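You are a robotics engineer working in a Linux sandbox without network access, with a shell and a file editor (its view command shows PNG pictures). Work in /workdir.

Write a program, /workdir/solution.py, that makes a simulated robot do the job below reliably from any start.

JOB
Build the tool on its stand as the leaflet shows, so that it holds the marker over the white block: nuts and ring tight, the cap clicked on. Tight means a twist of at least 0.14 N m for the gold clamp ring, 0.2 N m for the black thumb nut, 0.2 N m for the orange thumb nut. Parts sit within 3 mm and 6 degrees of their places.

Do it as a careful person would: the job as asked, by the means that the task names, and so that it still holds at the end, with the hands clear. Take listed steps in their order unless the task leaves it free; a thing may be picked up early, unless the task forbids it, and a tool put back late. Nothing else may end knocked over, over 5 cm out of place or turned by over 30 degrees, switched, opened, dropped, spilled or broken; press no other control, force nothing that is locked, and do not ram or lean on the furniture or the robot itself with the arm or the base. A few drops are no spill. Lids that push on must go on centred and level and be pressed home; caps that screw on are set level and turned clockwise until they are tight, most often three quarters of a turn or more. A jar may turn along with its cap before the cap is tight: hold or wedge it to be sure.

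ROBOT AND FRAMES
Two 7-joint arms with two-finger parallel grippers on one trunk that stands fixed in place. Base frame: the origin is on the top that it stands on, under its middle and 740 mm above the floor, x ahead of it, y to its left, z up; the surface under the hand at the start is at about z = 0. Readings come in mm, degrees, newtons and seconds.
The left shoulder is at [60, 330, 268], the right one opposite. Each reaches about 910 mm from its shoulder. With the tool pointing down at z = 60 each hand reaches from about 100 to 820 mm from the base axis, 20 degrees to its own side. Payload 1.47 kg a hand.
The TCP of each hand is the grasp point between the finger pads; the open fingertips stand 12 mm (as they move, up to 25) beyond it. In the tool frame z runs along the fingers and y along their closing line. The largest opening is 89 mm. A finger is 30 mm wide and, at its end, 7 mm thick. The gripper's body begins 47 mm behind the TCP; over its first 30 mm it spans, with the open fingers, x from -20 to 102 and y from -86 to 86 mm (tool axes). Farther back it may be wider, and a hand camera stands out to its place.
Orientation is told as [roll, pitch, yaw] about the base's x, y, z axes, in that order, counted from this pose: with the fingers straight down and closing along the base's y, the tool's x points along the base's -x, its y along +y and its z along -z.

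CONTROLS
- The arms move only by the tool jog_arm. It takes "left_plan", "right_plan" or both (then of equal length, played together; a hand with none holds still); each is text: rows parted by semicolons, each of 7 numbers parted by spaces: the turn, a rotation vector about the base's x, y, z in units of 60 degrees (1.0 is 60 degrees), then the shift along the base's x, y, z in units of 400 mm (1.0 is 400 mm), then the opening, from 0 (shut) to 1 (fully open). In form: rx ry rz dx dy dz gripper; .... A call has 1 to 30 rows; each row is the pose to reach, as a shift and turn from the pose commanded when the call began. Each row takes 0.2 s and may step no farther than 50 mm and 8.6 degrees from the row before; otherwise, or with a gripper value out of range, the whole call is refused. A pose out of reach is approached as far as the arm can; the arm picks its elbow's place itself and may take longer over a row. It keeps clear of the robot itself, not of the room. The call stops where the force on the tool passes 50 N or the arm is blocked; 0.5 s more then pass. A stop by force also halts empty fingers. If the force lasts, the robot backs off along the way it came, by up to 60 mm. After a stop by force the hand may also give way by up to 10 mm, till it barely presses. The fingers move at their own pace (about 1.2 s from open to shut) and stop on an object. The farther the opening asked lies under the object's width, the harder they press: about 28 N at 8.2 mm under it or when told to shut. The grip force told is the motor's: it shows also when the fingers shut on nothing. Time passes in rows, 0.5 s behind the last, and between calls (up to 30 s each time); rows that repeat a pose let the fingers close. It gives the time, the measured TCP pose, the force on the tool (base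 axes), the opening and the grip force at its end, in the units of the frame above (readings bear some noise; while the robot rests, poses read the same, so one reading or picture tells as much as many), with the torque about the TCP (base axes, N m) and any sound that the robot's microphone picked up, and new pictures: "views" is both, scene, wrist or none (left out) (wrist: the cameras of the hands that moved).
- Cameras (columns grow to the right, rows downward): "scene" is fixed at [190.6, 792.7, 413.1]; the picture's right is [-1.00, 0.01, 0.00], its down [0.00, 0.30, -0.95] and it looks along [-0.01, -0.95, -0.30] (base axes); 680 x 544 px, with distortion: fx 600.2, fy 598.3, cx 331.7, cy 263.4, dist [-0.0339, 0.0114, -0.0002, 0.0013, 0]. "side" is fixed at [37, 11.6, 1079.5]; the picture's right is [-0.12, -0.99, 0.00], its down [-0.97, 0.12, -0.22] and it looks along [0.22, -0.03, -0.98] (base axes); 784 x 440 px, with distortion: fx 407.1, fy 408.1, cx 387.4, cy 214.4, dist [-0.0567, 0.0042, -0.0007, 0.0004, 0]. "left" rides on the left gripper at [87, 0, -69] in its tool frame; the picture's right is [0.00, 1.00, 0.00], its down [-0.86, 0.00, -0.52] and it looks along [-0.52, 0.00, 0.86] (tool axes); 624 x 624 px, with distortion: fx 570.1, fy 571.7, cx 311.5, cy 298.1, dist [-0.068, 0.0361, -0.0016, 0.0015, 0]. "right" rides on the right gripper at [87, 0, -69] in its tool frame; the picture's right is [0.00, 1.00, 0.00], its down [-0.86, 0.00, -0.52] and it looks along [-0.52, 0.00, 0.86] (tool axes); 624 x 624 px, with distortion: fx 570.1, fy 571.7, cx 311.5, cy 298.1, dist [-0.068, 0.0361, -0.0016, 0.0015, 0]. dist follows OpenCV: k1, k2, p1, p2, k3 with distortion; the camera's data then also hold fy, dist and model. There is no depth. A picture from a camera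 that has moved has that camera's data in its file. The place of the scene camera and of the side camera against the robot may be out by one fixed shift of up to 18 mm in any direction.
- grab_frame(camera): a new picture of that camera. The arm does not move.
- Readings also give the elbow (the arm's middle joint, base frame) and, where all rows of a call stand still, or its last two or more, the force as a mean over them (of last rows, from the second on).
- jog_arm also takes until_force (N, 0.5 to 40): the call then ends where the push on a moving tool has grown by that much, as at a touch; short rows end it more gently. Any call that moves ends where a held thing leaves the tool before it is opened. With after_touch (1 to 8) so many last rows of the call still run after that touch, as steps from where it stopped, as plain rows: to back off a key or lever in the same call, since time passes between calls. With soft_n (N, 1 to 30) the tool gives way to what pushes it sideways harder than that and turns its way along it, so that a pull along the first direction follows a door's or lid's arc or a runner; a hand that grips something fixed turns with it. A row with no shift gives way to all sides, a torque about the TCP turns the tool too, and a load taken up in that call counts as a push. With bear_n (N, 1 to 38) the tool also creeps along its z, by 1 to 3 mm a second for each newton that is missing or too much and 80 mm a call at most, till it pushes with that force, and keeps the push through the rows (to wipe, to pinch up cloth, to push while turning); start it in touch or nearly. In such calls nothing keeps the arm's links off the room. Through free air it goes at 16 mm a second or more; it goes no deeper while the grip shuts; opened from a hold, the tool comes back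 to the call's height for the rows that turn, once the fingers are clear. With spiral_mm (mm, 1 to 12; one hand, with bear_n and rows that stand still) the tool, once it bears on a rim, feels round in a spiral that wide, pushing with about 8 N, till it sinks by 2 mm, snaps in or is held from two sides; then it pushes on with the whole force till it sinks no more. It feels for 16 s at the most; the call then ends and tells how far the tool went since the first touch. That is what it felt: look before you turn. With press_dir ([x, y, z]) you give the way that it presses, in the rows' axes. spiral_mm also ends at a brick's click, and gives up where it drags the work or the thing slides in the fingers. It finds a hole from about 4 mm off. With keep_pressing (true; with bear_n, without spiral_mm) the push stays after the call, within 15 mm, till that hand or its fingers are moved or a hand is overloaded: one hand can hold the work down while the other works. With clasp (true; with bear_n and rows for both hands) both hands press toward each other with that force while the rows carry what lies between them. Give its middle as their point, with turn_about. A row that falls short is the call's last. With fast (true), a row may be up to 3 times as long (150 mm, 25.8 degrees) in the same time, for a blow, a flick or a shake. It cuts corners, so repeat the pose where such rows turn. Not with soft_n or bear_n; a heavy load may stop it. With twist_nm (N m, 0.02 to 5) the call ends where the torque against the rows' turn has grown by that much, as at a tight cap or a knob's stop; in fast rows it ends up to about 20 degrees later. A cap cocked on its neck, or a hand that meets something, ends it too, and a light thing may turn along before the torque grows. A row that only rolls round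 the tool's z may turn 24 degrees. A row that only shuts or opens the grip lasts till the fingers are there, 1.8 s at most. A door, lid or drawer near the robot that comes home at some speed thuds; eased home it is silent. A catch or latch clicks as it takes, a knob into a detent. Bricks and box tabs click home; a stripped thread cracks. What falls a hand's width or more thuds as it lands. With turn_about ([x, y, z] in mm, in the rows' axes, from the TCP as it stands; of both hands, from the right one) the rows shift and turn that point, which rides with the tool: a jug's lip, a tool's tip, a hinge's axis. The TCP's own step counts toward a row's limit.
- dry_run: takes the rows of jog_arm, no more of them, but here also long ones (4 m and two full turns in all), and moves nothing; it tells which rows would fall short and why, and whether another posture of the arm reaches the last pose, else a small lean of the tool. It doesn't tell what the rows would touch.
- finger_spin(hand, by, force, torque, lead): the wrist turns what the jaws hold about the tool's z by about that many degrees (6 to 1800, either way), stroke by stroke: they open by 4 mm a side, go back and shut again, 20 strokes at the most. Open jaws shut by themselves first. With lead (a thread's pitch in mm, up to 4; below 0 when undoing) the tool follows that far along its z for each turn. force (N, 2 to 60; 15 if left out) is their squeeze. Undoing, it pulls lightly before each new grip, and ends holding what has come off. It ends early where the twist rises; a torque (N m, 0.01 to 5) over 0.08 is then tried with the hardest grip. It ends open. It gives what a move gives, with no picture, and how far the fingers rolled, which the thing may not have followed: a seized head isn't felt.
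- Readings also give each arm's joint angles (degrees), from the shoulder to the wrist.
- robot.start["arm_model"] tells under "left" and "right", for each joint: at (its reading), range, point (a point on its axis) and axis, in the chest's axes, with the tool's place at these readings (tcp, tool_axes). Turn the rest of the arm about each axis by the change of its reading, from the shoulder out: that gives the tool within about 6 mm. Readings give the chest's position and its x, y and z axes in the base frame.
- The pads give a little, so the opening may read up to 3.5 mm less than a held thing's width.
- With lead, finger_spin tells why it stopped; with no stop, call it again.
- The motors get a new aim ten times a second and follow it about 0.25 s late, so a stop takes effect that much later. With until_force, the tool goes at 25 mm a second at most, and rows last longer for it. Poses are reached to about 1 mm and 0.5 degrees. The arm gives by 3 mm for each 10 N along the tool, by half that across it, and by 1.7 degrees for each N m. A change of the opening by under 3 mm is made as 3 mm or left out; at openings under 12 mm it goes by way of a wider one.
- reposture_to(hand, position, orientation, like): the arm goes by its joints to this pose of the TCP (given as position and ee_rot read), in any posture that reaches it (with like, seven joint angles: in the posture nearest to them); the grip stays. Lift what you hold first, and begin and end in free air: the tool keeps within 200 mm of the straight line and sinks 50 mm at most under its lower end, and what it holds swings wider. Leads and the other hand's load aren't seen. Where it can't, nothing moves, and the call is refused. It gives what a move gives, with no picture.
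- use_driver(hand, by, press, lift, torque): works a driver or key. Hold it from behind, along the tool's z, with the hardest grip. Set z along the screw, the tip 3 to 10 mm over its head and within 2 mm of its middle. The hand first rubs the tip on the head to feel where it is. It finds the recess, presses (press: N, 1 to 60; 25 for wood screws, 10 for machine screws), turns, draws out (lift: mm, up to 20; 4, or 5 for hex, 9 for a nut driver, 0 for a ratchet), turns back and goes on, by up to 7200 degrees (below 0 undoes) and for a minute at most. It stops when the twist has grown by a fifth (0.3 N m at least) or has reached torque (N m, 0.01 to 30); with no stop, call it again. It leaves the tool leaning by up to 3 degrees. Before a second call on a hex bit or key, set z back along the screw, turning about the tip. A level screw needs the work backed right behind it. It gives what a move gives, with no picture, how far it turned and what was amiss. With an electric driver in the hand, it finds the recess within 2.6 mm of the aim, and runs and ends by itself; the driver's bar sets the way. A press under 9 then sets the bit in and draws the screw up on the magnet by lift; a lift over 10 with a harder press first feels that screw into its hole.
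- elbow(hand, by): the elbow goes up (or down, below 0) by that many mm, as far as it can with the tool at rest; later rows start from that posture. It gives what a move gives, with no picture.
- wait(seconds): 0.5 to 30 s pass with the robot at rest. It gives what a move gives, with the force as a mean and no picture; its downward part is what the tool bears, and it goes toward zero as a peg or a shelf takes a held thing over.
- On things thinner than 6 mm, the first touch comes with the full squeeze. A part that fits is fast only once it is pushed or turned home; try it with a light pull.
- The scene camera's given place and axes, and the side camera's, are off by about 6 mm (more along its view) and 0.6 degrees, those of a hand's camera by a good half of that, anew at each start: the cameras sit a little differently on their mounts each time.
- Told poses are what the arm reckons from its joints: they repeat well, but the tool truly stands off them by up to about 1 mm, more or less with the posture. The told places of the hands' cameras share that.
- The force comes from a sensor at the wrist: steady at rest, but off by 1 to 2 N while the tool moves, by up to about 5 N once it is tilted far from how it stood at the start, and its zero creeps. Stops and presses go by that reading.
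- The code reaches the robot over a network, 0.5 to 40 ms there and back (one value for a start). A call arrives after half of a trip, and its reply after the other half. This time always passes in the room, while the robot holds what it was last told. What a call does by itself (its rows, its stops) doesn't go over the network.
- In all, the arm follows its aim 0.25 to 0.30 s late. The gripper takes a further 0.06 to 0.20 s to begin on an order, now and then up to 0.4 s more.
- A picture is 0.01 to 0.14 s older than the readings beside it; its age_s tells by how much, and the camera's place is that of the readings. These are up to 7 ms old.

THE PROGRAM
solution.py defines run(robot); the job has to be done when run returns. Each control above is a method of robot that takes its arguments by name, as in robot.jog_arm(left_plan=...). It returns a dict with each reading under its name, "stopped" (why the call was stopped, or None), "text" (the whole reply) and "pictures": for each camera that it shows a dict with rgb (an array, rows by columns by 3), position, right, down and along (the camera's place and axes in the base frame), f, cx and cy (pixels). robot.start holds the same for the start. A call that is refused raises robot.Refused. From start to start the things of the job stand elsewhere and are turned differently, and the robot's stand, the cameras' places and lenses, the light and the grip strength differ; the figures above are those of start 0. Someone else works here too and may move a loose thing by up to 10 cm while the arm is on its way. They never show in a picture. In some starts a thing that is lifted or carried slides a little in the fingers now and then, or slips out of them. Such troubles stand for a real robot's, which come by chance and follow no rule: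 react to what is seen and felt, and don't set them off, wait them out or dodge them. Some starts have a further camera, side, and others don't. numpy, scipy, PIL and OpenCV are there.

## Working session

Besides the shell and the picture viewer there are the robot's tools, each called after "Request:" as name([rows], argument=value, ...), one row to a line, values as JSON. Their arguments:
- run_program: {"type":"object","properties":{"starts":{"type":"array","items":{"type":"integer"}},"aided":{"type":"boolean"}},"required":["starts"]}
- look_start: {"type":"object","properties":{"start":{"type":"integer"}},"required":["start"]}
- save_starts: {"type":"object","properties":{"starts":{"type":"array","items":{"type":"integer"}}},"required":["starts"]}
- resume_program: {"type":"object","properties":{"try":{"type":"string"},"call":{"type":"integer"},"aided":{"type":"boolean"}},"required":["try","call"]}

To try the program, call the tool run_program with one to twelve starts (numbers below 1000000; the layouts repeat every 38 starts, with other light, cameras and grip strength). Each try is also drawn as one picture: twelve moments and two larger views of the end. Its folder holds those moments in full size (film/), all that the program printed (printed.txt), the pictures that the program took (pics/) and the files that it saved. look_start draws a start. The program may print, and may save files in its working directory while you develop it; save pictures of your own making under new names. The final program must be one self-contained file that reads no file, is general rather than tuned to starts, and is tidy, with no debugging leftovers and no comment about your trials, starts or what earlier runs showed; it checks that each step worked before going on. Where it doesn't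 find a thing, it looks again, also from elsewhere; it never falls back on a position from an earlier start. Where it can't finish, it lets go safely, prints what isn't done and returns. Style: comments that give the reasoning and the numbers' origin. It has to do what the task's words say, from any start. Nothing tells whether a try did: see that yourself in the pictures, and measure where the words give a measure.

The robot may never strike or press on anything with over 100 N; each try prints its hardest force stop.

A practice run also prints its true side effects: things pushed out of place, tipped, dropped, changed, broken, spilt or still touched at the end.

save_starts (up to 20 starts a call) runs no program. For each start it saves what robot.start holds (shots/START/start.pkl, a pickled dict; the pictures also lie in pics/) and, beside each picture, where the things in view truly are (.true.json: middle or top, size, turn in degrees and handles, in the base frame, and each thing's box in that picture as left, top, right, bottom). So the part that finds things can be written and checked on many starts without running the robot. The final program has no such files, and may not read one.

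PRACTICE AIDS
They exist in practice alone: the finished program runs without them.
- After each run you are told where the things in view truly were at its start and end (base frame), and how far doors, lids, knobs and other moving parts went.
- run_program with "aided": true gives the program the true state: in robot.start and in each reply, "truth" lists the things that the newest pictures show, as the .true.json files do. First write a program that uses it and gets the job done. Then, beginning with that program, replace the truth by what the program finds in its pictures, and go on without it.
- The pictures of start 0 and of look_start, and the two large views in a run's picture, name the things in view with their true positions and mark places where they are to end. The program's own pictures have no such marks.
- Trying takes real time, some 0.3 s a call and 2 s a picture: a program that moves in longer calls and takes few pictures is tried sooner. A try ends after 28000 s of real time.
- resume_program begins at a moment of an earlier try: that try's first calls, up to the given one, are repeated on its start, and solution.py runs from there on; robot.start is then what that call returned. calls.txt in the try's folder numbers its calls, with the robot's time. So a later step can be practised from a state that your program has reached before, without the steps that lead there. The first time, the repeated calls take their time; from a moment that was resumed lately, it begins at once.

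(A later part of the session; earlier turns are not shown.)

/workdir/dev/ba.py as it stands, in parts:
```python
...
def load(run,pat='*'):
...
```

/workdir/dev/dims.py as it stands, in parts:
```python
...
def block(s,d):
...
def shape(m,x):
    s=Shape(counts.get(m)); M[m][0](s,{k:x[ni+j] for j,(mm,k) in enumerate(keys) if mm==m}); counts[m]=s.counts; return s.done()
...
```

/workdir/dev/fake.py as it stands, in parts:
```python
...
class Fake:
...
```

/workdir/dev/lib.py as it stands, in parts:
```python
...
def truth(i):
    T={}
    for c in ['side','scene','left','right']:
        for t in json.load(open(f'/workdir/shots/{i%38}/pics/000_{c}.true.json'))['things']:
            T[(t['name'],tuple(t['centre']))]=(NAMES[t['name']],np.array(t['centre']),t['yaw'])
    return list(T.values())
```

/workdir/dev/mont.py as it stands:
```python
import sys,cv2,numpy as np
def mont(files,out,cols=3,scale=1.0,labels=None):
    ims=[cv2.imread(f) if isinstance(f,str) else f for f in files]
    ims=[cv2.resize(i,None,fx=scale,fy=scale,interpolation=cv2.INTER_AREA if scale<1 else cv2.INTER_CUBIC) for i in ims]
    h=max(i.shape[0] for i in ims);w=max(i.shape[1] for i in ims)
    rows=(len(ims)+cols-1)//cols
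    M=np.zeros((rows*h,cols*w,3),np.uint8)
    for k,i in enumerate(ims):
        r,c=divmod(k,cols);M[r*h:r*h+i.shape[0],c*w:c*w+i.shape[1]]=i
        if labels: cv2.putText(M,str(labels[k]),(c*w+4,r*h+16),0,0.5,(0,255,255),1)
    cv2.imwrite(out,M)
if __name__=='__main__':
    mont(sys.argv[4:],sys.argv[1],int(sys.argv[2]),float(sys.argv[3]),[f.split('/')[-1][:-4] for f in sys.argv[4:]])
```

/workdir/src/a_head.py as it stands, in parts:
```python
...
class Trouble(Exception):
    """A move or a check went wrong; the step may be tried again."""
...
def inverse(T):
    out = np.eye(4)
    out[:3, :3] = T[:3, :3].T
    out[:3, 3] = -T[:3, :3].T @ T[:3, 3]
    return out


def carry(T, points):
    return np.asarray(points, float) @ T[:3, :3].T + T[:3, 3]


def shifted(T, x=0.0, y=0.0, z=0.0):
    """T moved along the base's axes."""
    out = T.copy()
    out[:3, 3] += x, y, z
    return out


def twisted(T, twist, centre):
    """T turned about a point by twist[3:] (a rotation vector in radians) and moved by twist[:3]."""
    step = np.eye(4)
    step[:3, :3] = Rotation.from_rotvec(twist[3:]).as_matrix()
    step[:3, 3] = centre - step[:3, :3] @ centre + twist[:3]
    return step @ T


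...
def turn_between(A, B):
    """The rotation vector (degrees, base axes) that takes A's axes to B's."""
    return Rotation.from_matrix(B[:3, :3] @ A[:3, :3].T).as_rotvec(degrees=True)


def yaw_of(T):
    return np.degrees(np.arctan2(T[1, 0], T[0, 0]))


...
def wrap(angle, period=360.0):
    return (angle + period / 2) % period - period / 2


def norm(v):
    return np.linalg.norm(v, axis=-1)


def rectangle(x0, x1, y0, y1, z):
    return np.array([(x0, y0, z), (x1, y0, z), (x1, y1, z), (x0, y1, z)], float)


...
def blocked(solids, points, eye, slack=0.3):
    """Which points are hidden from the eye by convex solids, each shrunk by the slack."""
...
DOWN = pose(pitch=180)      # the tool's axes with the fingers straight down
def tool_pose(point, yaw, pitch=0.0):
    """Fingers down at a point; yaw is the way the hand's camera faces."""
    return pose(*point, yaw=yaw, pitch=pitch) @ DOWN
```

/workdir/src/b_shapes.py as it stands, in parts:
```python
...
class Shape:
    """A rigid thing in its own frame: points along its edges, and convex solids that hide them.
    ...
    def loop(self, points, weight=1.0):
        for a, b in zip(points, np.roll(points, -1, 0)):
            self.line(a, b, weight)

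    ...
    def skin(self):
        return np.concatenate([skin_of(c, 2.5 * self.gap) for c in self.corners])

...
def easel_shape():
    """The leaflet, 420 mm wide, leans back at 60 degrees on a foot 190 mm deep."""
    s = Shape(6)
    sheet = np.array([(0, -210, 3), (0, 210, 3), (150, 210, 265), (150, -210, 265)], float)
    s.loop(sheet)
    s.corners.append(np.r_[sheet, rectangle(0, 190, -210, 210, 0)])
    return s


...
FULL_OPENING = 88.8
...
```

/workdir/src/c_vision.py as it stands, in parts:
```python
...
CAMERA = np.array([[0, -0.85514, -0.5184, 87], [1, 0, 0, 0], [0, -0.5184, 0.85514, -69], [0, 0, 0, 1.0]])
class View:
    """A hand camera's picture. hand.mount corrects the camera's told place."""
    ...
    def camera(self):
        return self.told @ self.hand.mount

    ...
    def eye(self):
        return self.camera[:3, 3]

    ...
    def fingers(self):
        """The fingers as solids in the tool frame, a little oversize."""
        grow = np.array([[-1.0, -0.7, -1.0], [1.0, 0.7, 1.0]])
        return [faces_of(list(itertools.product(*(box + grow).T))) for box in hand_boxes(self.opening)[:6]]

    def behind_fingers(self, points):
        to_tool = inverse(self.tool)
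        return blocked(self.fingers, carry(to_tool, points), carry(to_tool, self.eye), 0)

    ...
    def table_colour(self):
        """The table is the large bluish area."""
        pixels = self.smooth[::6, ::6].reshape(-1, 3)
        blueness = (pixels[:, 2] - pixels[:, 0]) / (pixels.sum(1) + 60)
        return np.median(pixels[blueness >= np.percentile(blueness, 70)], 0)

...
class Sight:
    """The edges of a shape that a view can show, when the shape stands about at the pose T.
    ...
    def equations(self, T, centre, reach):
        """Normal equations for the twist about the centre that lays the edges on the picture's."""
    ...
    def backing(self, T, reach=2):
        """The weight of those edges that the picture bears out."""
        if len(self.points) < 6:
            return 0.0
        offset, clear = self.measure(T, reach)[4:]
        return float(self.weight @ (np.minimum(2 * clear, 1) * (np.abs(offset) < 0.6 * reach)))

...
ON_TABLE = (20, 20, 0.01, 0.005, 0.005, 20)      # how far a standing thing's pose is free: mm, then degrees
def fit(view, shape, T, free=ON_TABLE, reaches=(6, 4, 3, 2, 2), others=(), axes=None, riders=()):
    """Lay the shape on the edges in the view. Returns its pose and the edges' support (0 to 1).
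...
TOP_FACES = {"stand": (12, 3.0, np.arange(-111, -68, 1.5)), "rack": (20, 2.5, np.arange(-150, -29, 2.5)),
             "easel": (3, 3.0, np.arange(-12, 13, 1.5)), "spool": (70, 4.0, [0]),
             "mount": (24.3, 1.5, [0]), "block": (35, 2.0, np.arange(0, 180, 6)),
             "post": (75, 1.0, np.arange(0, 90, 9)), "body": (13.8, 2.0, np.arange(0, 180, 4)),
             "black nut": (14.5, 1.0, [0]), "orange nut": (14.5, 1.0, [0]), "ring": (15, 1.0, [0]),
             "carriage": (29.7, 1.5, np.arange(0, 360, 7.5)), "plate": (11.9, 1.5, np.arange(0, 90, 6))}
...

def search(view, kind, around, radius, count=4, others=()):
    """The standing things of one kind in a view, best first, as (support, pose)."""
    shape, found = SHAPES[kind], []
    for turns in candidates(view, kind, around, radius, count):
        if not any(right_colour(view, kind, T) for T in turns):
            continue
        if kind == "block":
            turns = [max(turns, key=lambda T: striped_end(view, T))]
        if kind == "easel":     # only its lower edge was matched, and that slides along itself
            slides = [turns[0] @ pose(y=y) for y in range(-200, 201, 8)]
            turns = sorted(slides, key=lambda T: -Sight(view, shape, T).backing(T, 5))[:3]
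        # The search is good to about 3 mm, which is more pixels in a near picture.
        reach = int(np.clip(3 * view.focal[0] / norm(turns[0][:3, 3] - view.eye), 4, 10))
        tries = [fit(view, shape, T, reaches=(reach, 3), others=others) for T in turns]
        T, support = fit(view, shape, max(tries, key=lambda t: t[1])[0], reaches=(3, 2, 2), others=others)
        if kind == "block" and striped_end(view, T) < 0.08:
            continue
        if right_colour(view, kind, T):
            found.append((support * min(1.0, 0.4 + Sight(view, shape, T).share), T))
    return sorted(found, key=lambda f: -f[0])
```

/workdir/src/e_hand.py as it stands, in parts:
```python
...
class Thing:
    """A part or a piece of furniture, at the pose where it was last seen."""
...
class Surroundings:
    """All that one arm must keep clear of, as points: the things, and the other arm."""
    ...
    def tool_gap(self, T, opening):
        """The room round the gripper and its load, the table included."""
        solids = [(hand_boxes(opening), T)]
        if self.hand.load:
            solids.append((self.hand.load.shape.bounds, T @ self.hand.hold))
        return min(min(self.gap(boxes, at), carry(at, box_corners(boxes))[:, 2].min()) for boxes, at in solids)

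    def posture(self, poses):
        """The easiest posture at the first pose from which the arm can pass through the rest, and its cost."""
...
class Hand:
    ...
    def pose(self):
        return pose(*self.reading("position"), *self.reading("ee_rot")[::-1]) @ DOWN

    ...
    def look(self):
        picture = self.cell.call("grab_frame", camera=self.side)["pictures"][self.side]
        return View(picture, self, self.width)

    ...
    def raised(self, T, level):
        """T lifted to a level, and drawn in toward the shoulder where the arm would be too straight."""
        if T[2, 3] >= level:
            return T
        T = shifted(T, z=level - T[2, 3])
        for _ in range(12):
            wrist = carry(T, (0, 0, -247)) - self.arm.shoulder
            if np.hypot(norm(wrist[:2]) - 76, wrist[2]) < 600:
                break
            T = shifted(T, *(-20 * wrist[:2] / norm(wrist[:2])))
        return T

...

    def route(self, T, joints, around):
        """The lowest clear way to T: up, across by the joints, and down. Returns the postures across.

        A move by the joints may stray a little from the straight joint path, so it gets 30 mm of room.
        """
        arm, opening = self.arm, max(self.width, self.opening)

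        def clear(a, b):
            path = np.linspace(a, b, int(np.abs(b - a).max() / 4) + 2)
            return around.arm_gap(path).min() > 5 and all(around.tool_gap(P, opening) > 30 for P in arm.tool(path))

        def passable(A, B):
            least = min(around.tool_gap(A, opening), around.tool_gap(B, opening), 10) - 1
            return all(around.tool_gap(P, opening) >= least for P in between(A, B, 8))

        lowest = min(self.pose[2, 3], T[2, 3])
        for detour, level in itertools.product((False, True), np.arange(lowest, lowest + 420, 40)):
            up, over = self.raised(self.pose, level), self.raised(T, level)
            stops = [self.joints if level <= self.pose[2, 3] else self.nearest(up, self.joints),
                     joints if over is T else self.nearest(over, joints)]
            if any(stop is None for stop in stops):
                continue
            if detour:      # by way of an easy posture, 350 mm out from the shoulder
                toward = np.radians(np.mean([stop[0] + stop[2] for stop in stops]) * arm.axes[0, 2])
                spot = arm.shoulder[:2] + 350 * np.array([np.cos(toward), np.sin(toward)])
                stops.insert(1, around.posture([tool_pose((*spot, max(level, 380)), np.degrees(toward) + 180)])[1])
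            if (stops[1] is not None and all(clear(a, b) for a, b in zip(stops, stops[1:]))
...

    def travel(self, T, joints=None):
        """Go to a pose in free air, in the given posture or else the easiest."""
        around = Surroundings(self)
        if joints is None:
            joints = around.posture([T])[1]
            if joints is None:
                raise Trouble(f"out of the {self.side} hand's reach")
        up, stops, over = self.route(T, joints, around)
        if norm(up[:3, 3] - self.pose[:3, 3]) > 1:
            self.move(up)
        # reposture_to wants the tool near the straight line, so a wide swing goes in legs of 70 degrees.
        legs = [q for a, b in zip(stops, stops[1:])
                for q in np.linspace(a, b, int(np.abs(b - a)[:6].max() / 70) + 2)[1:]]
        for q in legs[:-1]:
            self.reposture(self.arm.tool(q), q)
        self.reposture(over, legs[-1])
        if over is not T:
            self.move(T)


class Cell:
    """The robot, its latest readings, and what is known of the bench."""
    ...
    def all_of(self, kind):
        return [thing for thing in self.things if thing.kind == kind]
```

View /workdir/view/a.png

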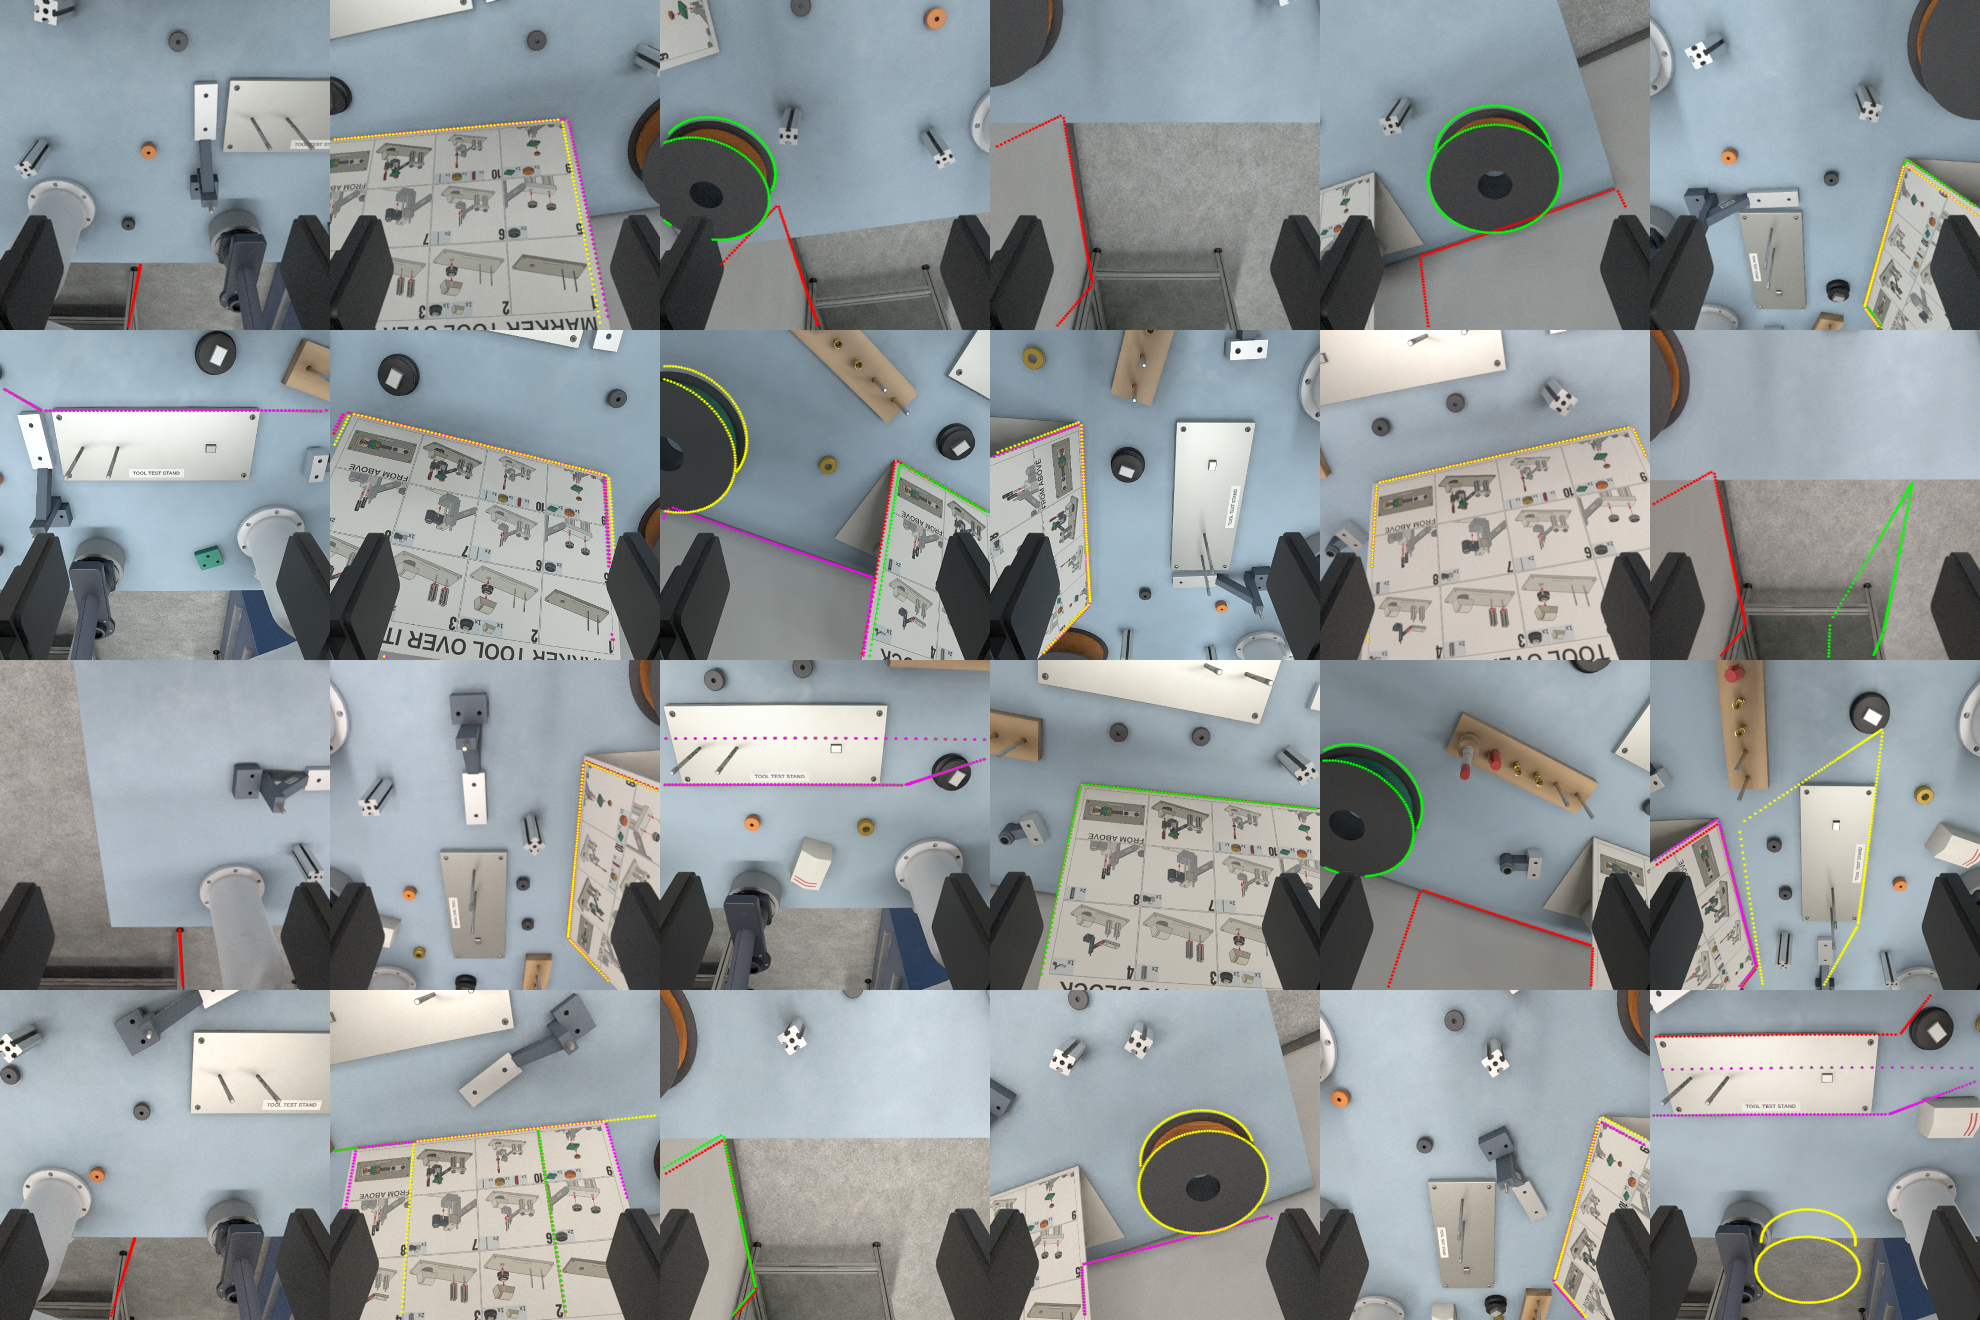

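```bash
cd /workdir; python - <<'EOF'
p='src/b_shapes.py'; s=open(p).read()
s=s.replace('''    """The leaflet, 420 mm wide, leans back at 60 degrees on a foot 190 mm deep."""
    s = Shape(6)
    sheet = np.array([(0, -210, 3), (0, 210, 3), (150, 210, 265), (150, -210, 265)], float)
    s.loop(sheet)
    s.corners.append(np.r_[sheet, rectangle(0, 190, -210, 210, 0)])
''','''    """The leaflet, 428 mm wide, leans back at 60 degrees on a foot 190 mm deep."""
    s = Shape(4)
    sheet = np.array([(0, -214, 3), (0, 214, 3), (150, 214, 265), (150, -214, 265)], float)
    s.loop(sheet)
    s.corners.append(np.r_[sheet, sheet + (0, 0, 5), rectangle(0, 190, -214, 214, 0)])
''')
open(p,'w').write(s)
p='src/c_vision.py'; s=open(p).read()
s=s.replace('''            slides = [turns[0] @ pose(y=y) for y in range(-200, 201, 8)]
            turns = sorted(slides, key=lambda T: -Sight(view, shape, T).backing(T, 5))[:3]
''','''            slides = [turns[0] @ pose(y=y) for y in range(-240, 241, 8)]
            turns = sorted((T for T in slides if ends_on_table(view, T)),
                           key=lambda T: -Sight(view, shape, T).backing(T, 5))[:2]
            if not turns:
                continue
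''')
s=s.replace('''def search(view''','''def ends_on_table(view, T):
    """Whether paper gives way to table at each lower corner of the easel that is in view, and one is."""
    def blueness(x, y, z):
        points = carry(T, [(x, y, z)])
        colours = view.colours(points[~view.behind_fingers(points)]) + 3
        return np.log(colours[0, 2] / colours[0, 0] * view.table_colour[0] / view.table_colour[2]) if len(colours) else None
    corners = [(blueness(5, 200 * side, 12), blueness(12, 232 * side, 0)) for side in (-1, 1)]
    return (any(None not in corner for corner in corners)
            and all((paper is None or paper < -0.1) and (table is None or table > -0.12) for paper, table in corners))


def search(view''')
open(p,'w').write(s)
EOF
cat > src/f_survey.py <<'EOF'

# ---------------------------------------------------------------- finding things

ON_BENCH = {"stand": 1, "easel": 1, "rack": 1, "body": 1, "block": 1, "mount": 1, "carriage": 1, "plate": 1,
            "post": 2, "black nut": 2, "orange nut": 1, "ring": 1}
# Where the other parts stand in the rack: along it, and the height of their lower end.
IN_RACK = (("rod", -95, 4), ("rod", -55, 4), ("spring", -20, 20), ("spring", 15, 20), ("cap", 50, 20), ("marker", 90, 23))


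def overlap(a, b):
    """Whether two things claim the same room, by more than the 4 mm that a far look may be off."""
    if norm(carry(a.pose, a.shape.middle) - carry(b.pose, b.shape.middle)) > 450:
        return False
    for outer, inner in ((a, b), (b, a)):
        back = inverse(outer.pose) @ inner.pose
        points = carry(back, np.r_[inner.shape.skin[::3], [inner.shape.middle]])
        if any((points @ faces[:, :3].T + faces[:, 3]).max(1).min() < -4 for faces in outer.shape.solids):
            return True
    return False


def in_frame(tool, points):
    """Which points a hand's camera would show well: inside the picture, and not near the fingers."""
    local = carry(inverse(tool @ CAMERA), points)
    x, y = local[:, :2].T / np.maximum(local[:, 2], 1)
    return (np.abs(x) < 0.47 - 0.5 * (y - 0.05).clip(0)) & (y > -0.45) & (y < 0.33)


class Survey:
    """Looks over the bench from high up, always from where most of the unseen table shows."""

    HEIGHT = 400.0      # the fingertips stay over 100 mm above the easel, the tallest thing

    def __init__(self, cell):
        self.cell = cell
        self.spots = np.array([(x, y, 10.0) for x in range(-20, 700, 40) for y in range(-960, 961, 40)])
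        self.views, self.sightings = [], []

    def on_bench(self, points):
        """The bench reaches 650 mm to each side of the stand; until that is found, the middle is searched."""
        stands = self.cell.all_of("stand")
        x, y = stands[0].pose[:2, 3] if stands else (100, 0)
        return (np.abs(points[:, 1] - y) < (630 if stands else 400)) & (points[:, 0] < x + 380) & (points[:, 0] > -60)

    def shown(self, tool):
        shown = in_frame(tool, self.spots)
        for thing in self.cell.things:
            if thing.kind in ("trunk", "easel", "spool"):
                back = inverse(thing.pose)
                shown[shown] = ~blocked(thing.shape.solids, carry(back, self.spots[shown]),
                                        carry(back @ tool, CAMERA[:3, 3]), -12)
        return shown

    def next_station(self, hand, looks):
        """The best place for another look by this hand, while its half has table seen fewer times than that."""
        side = np.sign(hand.arm.shoulder[1])
        seen = sum(self.shown(view.tool) * 1 for view in self.views) + np.zeros(len(self.spots))
        wanted = self.on_bench(self.spots) & (side * self.spots[:, 1] > -30) & (seen < looks)
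        around = Surroundings(hand)
        stations = [tool_pose((x, side * y, self.HEIGHT), yaw) for x in (260, 350, 440)
                    for y in range(-60, 560, 100) for yaw in range(0, 360, 30)]
        gains = [(self.shown(T) & wanted).sum() for T in stations]
        for k in np.argsort(gains)[::-1]:
            if gains[k] < 4:
                break
            if around.tool_gap(stations[k], FULL_OPENING) > 45 and around.posture([stations[k]])[0] < 1:
                return stations[k]
        return None

    def study(self, view):
        self.views.append(view)
        ahead = view.eye[:2] + 250 * view.camera[:2, 2] / norm(view.camera[:2, 2])
        self.sightings += [(support, kind, T, view) for kind in TOP_FACES
                           for support, T in search(view, kind, ahead, 330) if support > 0.55]
        self.sort_out()

    def sort_out(self):
        """Keep the best-supported sightings that fit together: no two in one place, none behind the easel."""
        def agreeing(kind, T):
            """The same thing in other views, which are off by up to 12 mm before the cameras are calibrated."""
            best = {}
            for support, other, at, view in self.sightings:
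                if other == kind and norm(at[:2, 3] - T[:2, 3]) < 14:
                    best[view] = max(best.get(view, (0,)), (support, *at[:2, 3]))
            return np.array(list(best.values()))

        ranked = []
        for support, kind, T, view in self.sightings:
            same = agreeing(kind, T)
            middle = np.average(same[:, 1:], 0, weights=same[:, 0] - 0.5)
            ranked.append((support + 0.08 * min(len(same) - 1, 2), kind, shifted(T, *(middle - T[:2, 3])), view))
        order = {"stand": 0, "easel": 1, "spool": 2, "rack": 3}
        ranked.sort(key=lambda r: (order.get(r[1], 4), -r[0]))
        cell = self.cell
        cell.things = cell.all_of("trunk")
        for score, kind, T, view in ranked:
            thing = Thing(kind, T)
            middle = carry(T, [thing.shape.middle])
            stands = cell.all_of("stand")
            if (score < 0.7 or len(cell.all_of(kind)) >= ON_BENCH.get(kind, 2)
                    or not (100 < T[0, 3] < 450 if kind == "stand" else stands and self.on_bench(T[None, :3, 3])[0])
                    or any(overlap(thing, other) for other in cell.things)
                    or any(blocked(e.shape.solids, carry(inverse(e.pose), middle), carry(inverse(e.pose), view.eye), 5)[0]
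                           for e in cell.all_of("easel"))):
                continue
            cell.things.append(thing)
        # Until the stand tells where the walls are, they are taken to be as near as the bench allows.
        stands = cell.all_of("stand")
        cell.things.append(Thing("walls", pose(*(stands[0].pose[:2, 3] if stands else (230, 230)))))
        for rack in cell.all_of("rack"):
            cell.things += [Thing(kind, rack.pose @ pose(x, 0, z)) for kind, x, z in IN_RACK]

    def missing(self):
        return [kind for kind, count in ON_BENCH.items() if len(self.cell.all_of(kind)) < count]

    def run(self):
        self.sort_out()
        for looks, hand in itertools.product((1, 2, 3), self.cell.hands):
            for _ in range(8):
                if not self.missing():
                    return
                station = self.next_station(hand, looks)
                if station is None:
                    break
                self.cell.make_way(hand, self.HEIGHT)
                hand.travel(station, floor=self.HEIGHT)
                self.study(hand.look())
        if self.missing():
            raise Trouble("not found: " + ", ".join(self.missing()))


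def calibrate(hand, views):
    """Find how the camera really sits on the hand, from looks at the stand.

    Three looks that differ only by a turn of the last joint show where the
    tool's axis is; the survey's looks add a baseline. In each look the stand
    is fitted freely, and the mount is what makes these fits agree.
    """
    cell = hand.cell
    stand = cell.all_of("stand")[0]
    around = Surroundings(hand)
    options = []
    for x, z, yaw in itertools.product((-110, -60, 0, 60, 110), (220, 280), (0, 40, 80)):
        poses = [tool_pose(carry(stand.pose, (x, 0, z)), yaw + turn) for turn in (0, 120, 240)]
        cost, joints = zip(*(around.posture([T]) for T in poses))
        if max(cost) < np.inf and min(around.tool_gap(T, FULL_OPENING) for T in poses) > 35:
            options.append((sum(cost) + abs(x) / 200 + z / 200, sorted(zip(poses, joints), key=lambda p: p[1][6])))
    if not options:
        return
    close = []
    for T, joints in min(options, key=lambda option: option[0])[1]:
        hand.travel(T, joints)
        close.append(hand.look())
    views = close + [view for view in views if view.hand is hand and Sight(view, stand.shape, stand.pose).share > 0.5]
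    others = cell.solids(without=[stand])
    # What is expected: the mount within 2 mm and 0.3 degrees; the stand flat on the table.
    prior = np.r_[2, 2, 2, np.radians([0.3] * 3), 20, 20, 0.5, np.radians([0.1, 0.1, 5])] ** -2.0
    total = np.zeros(12)
    for reaches in ((16, 10, 6, 4), (6, 3, 2), (2, 2)):
        A, b = np.diag(prior), -prior * total
        centre = stand.pose[:3, 3]
        for view in views:
            free = ON_TABLE if reaches[0] > 6 else (3, 3, 3, 0.5, 0.5, 0.5)
            T, support = fit(view, stand.shape, stand.pose, free, reaches, others)
            if support < 0.4:
                continue
            # An edge point is good to about a pixel, as neighbours share their errors. The arm's own reckoning
            # adds 0.1 mm from look to look while only the last joint turns, and 0.5 mm otherwise.
            seen = Sight(view, stand.shape, T, others).equations(T, centre, 2)[0] + np.diag(prior[6:]) * 1e-3
            slip = np.r_[1, 1, 1, np.radians([0.15] * 3)] * (0.1 if any(view is v for v in close) else 0.5)
            weight = np.linalg.inv(np.linalg.inv(seen) + np.diag(slip ** 2))
            R, lever = view.camera[:3, :3], np.cross(np.eye(3), centre - view.eye)
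            jacobian = np.c_[np.block([[R, -lever @ R], [0 * R, R]]), -np.eye(6)]
            error = np.r_[T[:3, 3] - centre, np.radians(turn_between(stand.pose, T))]
            A, b = A + jacobian.T @ weight @ jacobian, b - jacobian.T @ weight @ error
        step = np.linalg.solve(A, b)
        total += step
        hand.mount = hand.mount @ twisted(np.eye(4), step[:6], np.zeros(3))
        stand.pose = twisted(stand.pose, step[6:], centre)
    hand.calibrated = True
EOF
python - <<'EOF'
p='/workdir/src/e_hand.py'; s=open(p).read()
s=s.replace("def route(self, T, joints, around):","def route(self, T, joints, around, floor):")
s=s.replace("lowest = min(self.pose[2, 3], T[2, 3])\n","lowest = max(min(self.pose[2, 3], T[2, 3]), floor)\n")
s=s.replace('''        if T[2, 3] >= level:
            return T''','''        if T[2, 3] >= level - 3:
            return T''')
s=s.replace("self.joints if level <= self.pose[2, 3] else","self.joints if level - 3 <= self.pose[2, 3] else")
s=s.replace('''def travel(self, T, joints=None):
        """Go to a pose in free air, in the given posture or else the easiest."""''','''def travel(self, T, joints=None, floor=0.0):
        """Go to a pose in free air, in the given posture or else the easiest, crossing no lower than the floor."""''')
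s=s.replace("self.route(T, joints, around)","self.route(T, joints, around, floor)")
s+='''
    def solids(self, without=()):
        """The things that may hide others in a picture, as (shape, pose) pairs."""
        return [(t.shape, t.pose) for t in self.things if t not in without and t.kind != "walls"]

    def make_way(self, hand, floor=0.0):
        """Park the other hand high up, out on its own side."""
        other = hand.other
        side = np.sign(other.arm.shoulder[1])
        if other.pose[2, 3] > 430 and side * other.pose[1, 3] > 480:
            return
        around = Surroundings(other)
        for azimuth in (85, 70, 55, 40):
            spot = other.arm.shoulder[:2] + carry(pose(yaw=side * azimuth), (270, 0, 0))[:2]
            T = tool_pose((*spot, 460), side * (azimuth + 110))
            cost, joints = around.posture([T])
            if cost < 1 and around.tool_gap(T, FULL_OPENING) > 45:
                other.travel(T, joints, floor)
                return
        raise Trouble(f"no room to park the {other.side} hand")
'''
open(p,'w').write(s)
EOF
cat > dev/t6.py <<'EOF'
from fake import *
import time
np.set_printoptions(precision=2,suppress=True,linewidth=200)
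for run in sys.argv[1:]:
    i=int(run.split('start')[1]); cell=Cell(Fake(i)); S=Survey(cell); TR=truth(i); t=time.time()
    for n,(h,p) in enumerate(pickle.load(open(f'runs/{run}/survey.pkl','rb'))):
        S.study(View(p,cell.hands[h=='right'],88.8))
    print(run,S.missing(),time.time()-t)
    for t in cell.things:
        tr=[x for x in TR if x[0]==t.kind]
        if tr: x=min(tr,key=lambda x:norm(x[1][:2]-t.pose[:2,3])); print('  ',t.kind,(t.pose[:2,3]-x[1][:2]).round(1),round(wrap(yaw_of(t.pose)-x[2])),end=';')
        else: print('  ',t.kind,t.pose[:2,3].round(),round(yaw_of(t.pose),1),end=';')
    print()
    # dry survey
    things=cell.things; S2=Survey(cell)
    for looks in (1,2):
      for hand in cell.hands:
        cell.make_way(hand,400)
        for k in range(8):
            t=time.time(); st=S2.next_station(hand,looks)
            if st is None: break
            class V: tool=st
            S2.views.append(V); print(looks,hand.side[0],st[:2,3],round(yaw_of(st@DOWN)),round(time.time()-t,1),end=' | ')
      print()
EOF
python dev/t6.py 006_start15 006_start0 006_start21 006_start23
```

```text
006_start15 [] 28.840592622756958
   trunk [0. 0.] 0.0;   stand [ 241. -118.] -89.8;   easel [463. -53.] -4.5;   spool [ 550. -578.] 1.2;   spool [549. 349.] -39.6;   rack [ 333. -412.] -107.2;   orange nut [-1.1 -1.1] 62;   black nut [ 0.  -0.2] -4;   ring [-2.8  2.4] -128;   black nut [ 0.  -0.2] 4;   post [-0.7 -0.3] -180;   carriage [1.9 1.4] 0;   body [ 1.3 -3.1] 0;   post [-1.9 -1.4] -90;   mount [-1.2  1. ] 179;   plate [4.4 1.6] 0;   block [-1.3  2. ] 1;   walls [ 241. -118.] 0.0;   rod [2.9 3.8] 0;   rod [3.  3.6] 0;   spring [0.7 3.1] 0;   spring [0.4 2.7] 0;   cap [ 318. -460.] -107.2;   marker [1.2 3.1] 0;
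1 l [440. 240.] 180 0.1 | 1 l [260. 140.] 30 0.1 | 1 l [350. 340.] 180 0.1 | 1 l [440. 540.] -30 0.1 | 1 r [ 440. -540.] 150 0.1 | 1 r [ 350. -340.] 120 0.1 | 1 r [ 350. -440.] -120 0.1 | 1 r [ 350. -540.] 0 0.1 | 1 r [ 260. -240.] -150 0.1 | 
2 l [350. 140.] 150 0.1 | 2 l [350. 440.] 0 0.1 | 2 l [260. 540.] -120 0.1 | 2 r [ 440. -440.] 90 0.1 | 2 r [ 350. -540.] 180 0.1 | 2 r [ 260. -140.] -150 0.1 | 2 r [ 350. -540.] 0 0.1 | 
006_start0 [] 25.948171138763428
   trunk [0. 0.] 0.0;   stand [292. -65.] -90.0;   easel [483.  58.] 3.8;   spool [ 603. -542.] -79.9;   spool [604. 401.] 96.3;   rack [ 428. -333.] -91.5;   black nut [ 2.6 -1.6] 127;   ring [1.4 1.6] -132;   orange nut [ 1.8 -0.8] -111;   black nut [ 3.5 -1.2] -174;   plate [-1.7 -0.8] 0;   mount [0.8 0.4] 179;   carriage [ 3.7 -4.7] 0;   post [3.  0.1] 180;   post [-1.8 -0.1] 1;   body [1.5 1.3] 0;   block [-0.1  3. ] 0;   walls [292. -65.] 0.0;   rod [ 4.8 -1.2] -1;   rod [ 4.7 -1.2] -1;   spring [ 2.8 -2.1] -1;   spring [ 2.9 -2.1] -1;   cap [ 427. -383.] -91.5;   marker [ 1.9 -2.1] -1;
1 l [440. 240.] 180 0.1 | 1 l [440. 540.] -150 0.1 | 1 l [440. 540.] -30 0.1 | 1 l [260. -60.] 120 0.2 | 1 r [ 260. -140.] -60 0.1 | 1 r [ 350. -440.] -150 0.2 | 1 r [ 440. -540.] 30 0.1 | 1 r [350.  60.] -120 0.2 | 1 r [ 440. -540.] 180 0.2 | 
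2 l [440. 440.] 150 0.1 | 2 l [440. 540.] -60 0.2 | 2 l [350. -60.] 120 0.2 | 2 l [260. 540.] -150 0.2 | 2 r [ 350. -540.] 30 0.1 | 2 r [ 260. -240.] -150 0.2 | 2 r [ 260. -540.] 180 0.1 | 
006_start21 [] 26.46159029006958
   trunk [0. 0.] 0.0;   stand [291. -64.] -89.9;   easel [506.   4.] -3.4;   spool [ 604. -539.] -71.4;   spool [603. 399.] 69.2;   rack [ 451. -354.] -93.7;   ring [ 0.9 -0.2] 99;   orange nut [-0.8  0.5] -120;   black nut [0.3 2.2] 168;   black nut [0.3 2.2] 173;   body [2.1 1.4] -1;   carriage [-1.5  0.1] 0;   plate [-1.  -2.5] 1;   block [0.5 0.6] -1;   post [0.1 1.8] 90;   mount [1.3 0.9] 1;   post [1.1 1. ] 0;   walls [291. -64.] 0.0;   rod [2.7 0.8] 0;   rod [2.1 0.8] 0;   spring [ 0.9 -0.1] 0;   spring [ 0.6 -0. ] 0;   cap [ 447. -404.] -93.7;   marker [0.8 0.1] 0;
1 l [440. 140.] 150 0.1 | 1 l [440. 540.] -150 0.1 | 1 l [260. 340.] 0 0.1 | 1 l [440. 140.] -150 0.1 | 1 r [ 260. -240.] -90 0.1 | 1 r [ 260. -240.] -30 0.1 | 1 r [ 260. -240.] -150 0.1 | 1 r [ 260. -540.] 180 0.1 | 1 r [ 440. -540.] 30 0.2 | 
2 l [350. 340.] 180 0.1 | 2 l [260. 340.] 0 0.1 | 2 l [440. 140.] -150 0.1 | 2 l [350. 540.] -150 0.1 | 2 r [ 260. -340.] -30 0.2 | 2 r [350.  60.] -120 0.1 | 2 r [ 350. -540.] 180 0.1 | 
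006_start23 [] 25.54138493537903
   trunk [0. 0.] 0.0;   stand [291.  33.] -89.6;   easel [521.  52.] 1.9;   spool [601. 498.] 63.6;   rack [ 424. -217.] -79.3;   orange nut [-1.8 -1. ] -12;   ring [4.2 0.8] 175;   plate [1.7 6.1] 0;   black nut [-1.6  0.2] -44;   black nut [-1.6  0.2] -61;   mount [ 1.5 -0. ] -180;   carriage [-1.  -2.1] 0;   body [-0.2 -0.7] 0;   post [ 0.3 -0.2] 90;   post [-1.7 -0.6] -179;   block [ 2.9 -3.3] -1;   walls [291.  33.] 0.0;   rod [-5.6  1.2] 1;   rod [-5.2  0.9] 1;   spring [-5.7 -0.5] 1;   spring [-6.1  0.1] 1;   cap [ 433. -266.] -79.3;   marker [-5.2 -0.6] 1;
1 l [440. 140.] 150 0.1 | 1 l [350. 340.] 120 0.1 | 1 l [440. 340.] -60 0.1 | 1 l [260. 340.] -150 0.1 | 1 l [440. 540.] -30 0.1 | 1 r [ 260. -540.] 60 0.1 | 1 r [ 260. -440.] 150 0.1 | 1 r [ 440. -540.] 60 0.1 | 1 r [260.  60.] -120 0.1 | 
2 l [350. 440.] 150 0.1 | 2 l [350. 440.] -60 0.1 | 2 l [440. 540.] 0 0.1 | 2 l [260. 440.] -150 0.1 | 2 r [ 350. -440.] 180 0.1 | 2 r [ 440. -540.] 60 0.1 | 2 r [350.  60.] -120 0.1 | 
```

```bash
cd /workdir; python - <<'EOF'
p='src/f_survey.py'; s=open(p).read()
s=s.replace('''    if norm(carry(a.pose, a.shape.middle) - carry(b.pose, b.shape.middle)) > 450:
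        return False
''','''    apart = norm(carry(a.pose, a.shape.middle) - carry(b.pose, b.shape.middle))
    if not 22 < apart < 450:
        return apart <= 22
''')
s=s.replace('''                if not self.missing():
                    return
''','''                if looks > 1 and not self.missing():
                    return
''')
open(p,'w').write(s)
EOF
cat > dev/t7.py <<'EOF'
import sys; sys.path.insert(0,'/workdir/dev')
from lib import *
from mont import mont
ims=[]
e=np.load('dev/dims.npy')[:12]
for n in ('rack1','rack2','mark0','mark1','rods0','carr0'):
    d=pickle.load(open(f'runs/004_start0/{n}.pkl','rb')); ims.append(cv2.rotate(d['pic']['rgb'][:,:,::-1].copy(),cv2.ROTATE_180))
mont(ims,'view/a.png',3,0.8)
EOF
python dev/t7.py
```

```text
(no output)
```

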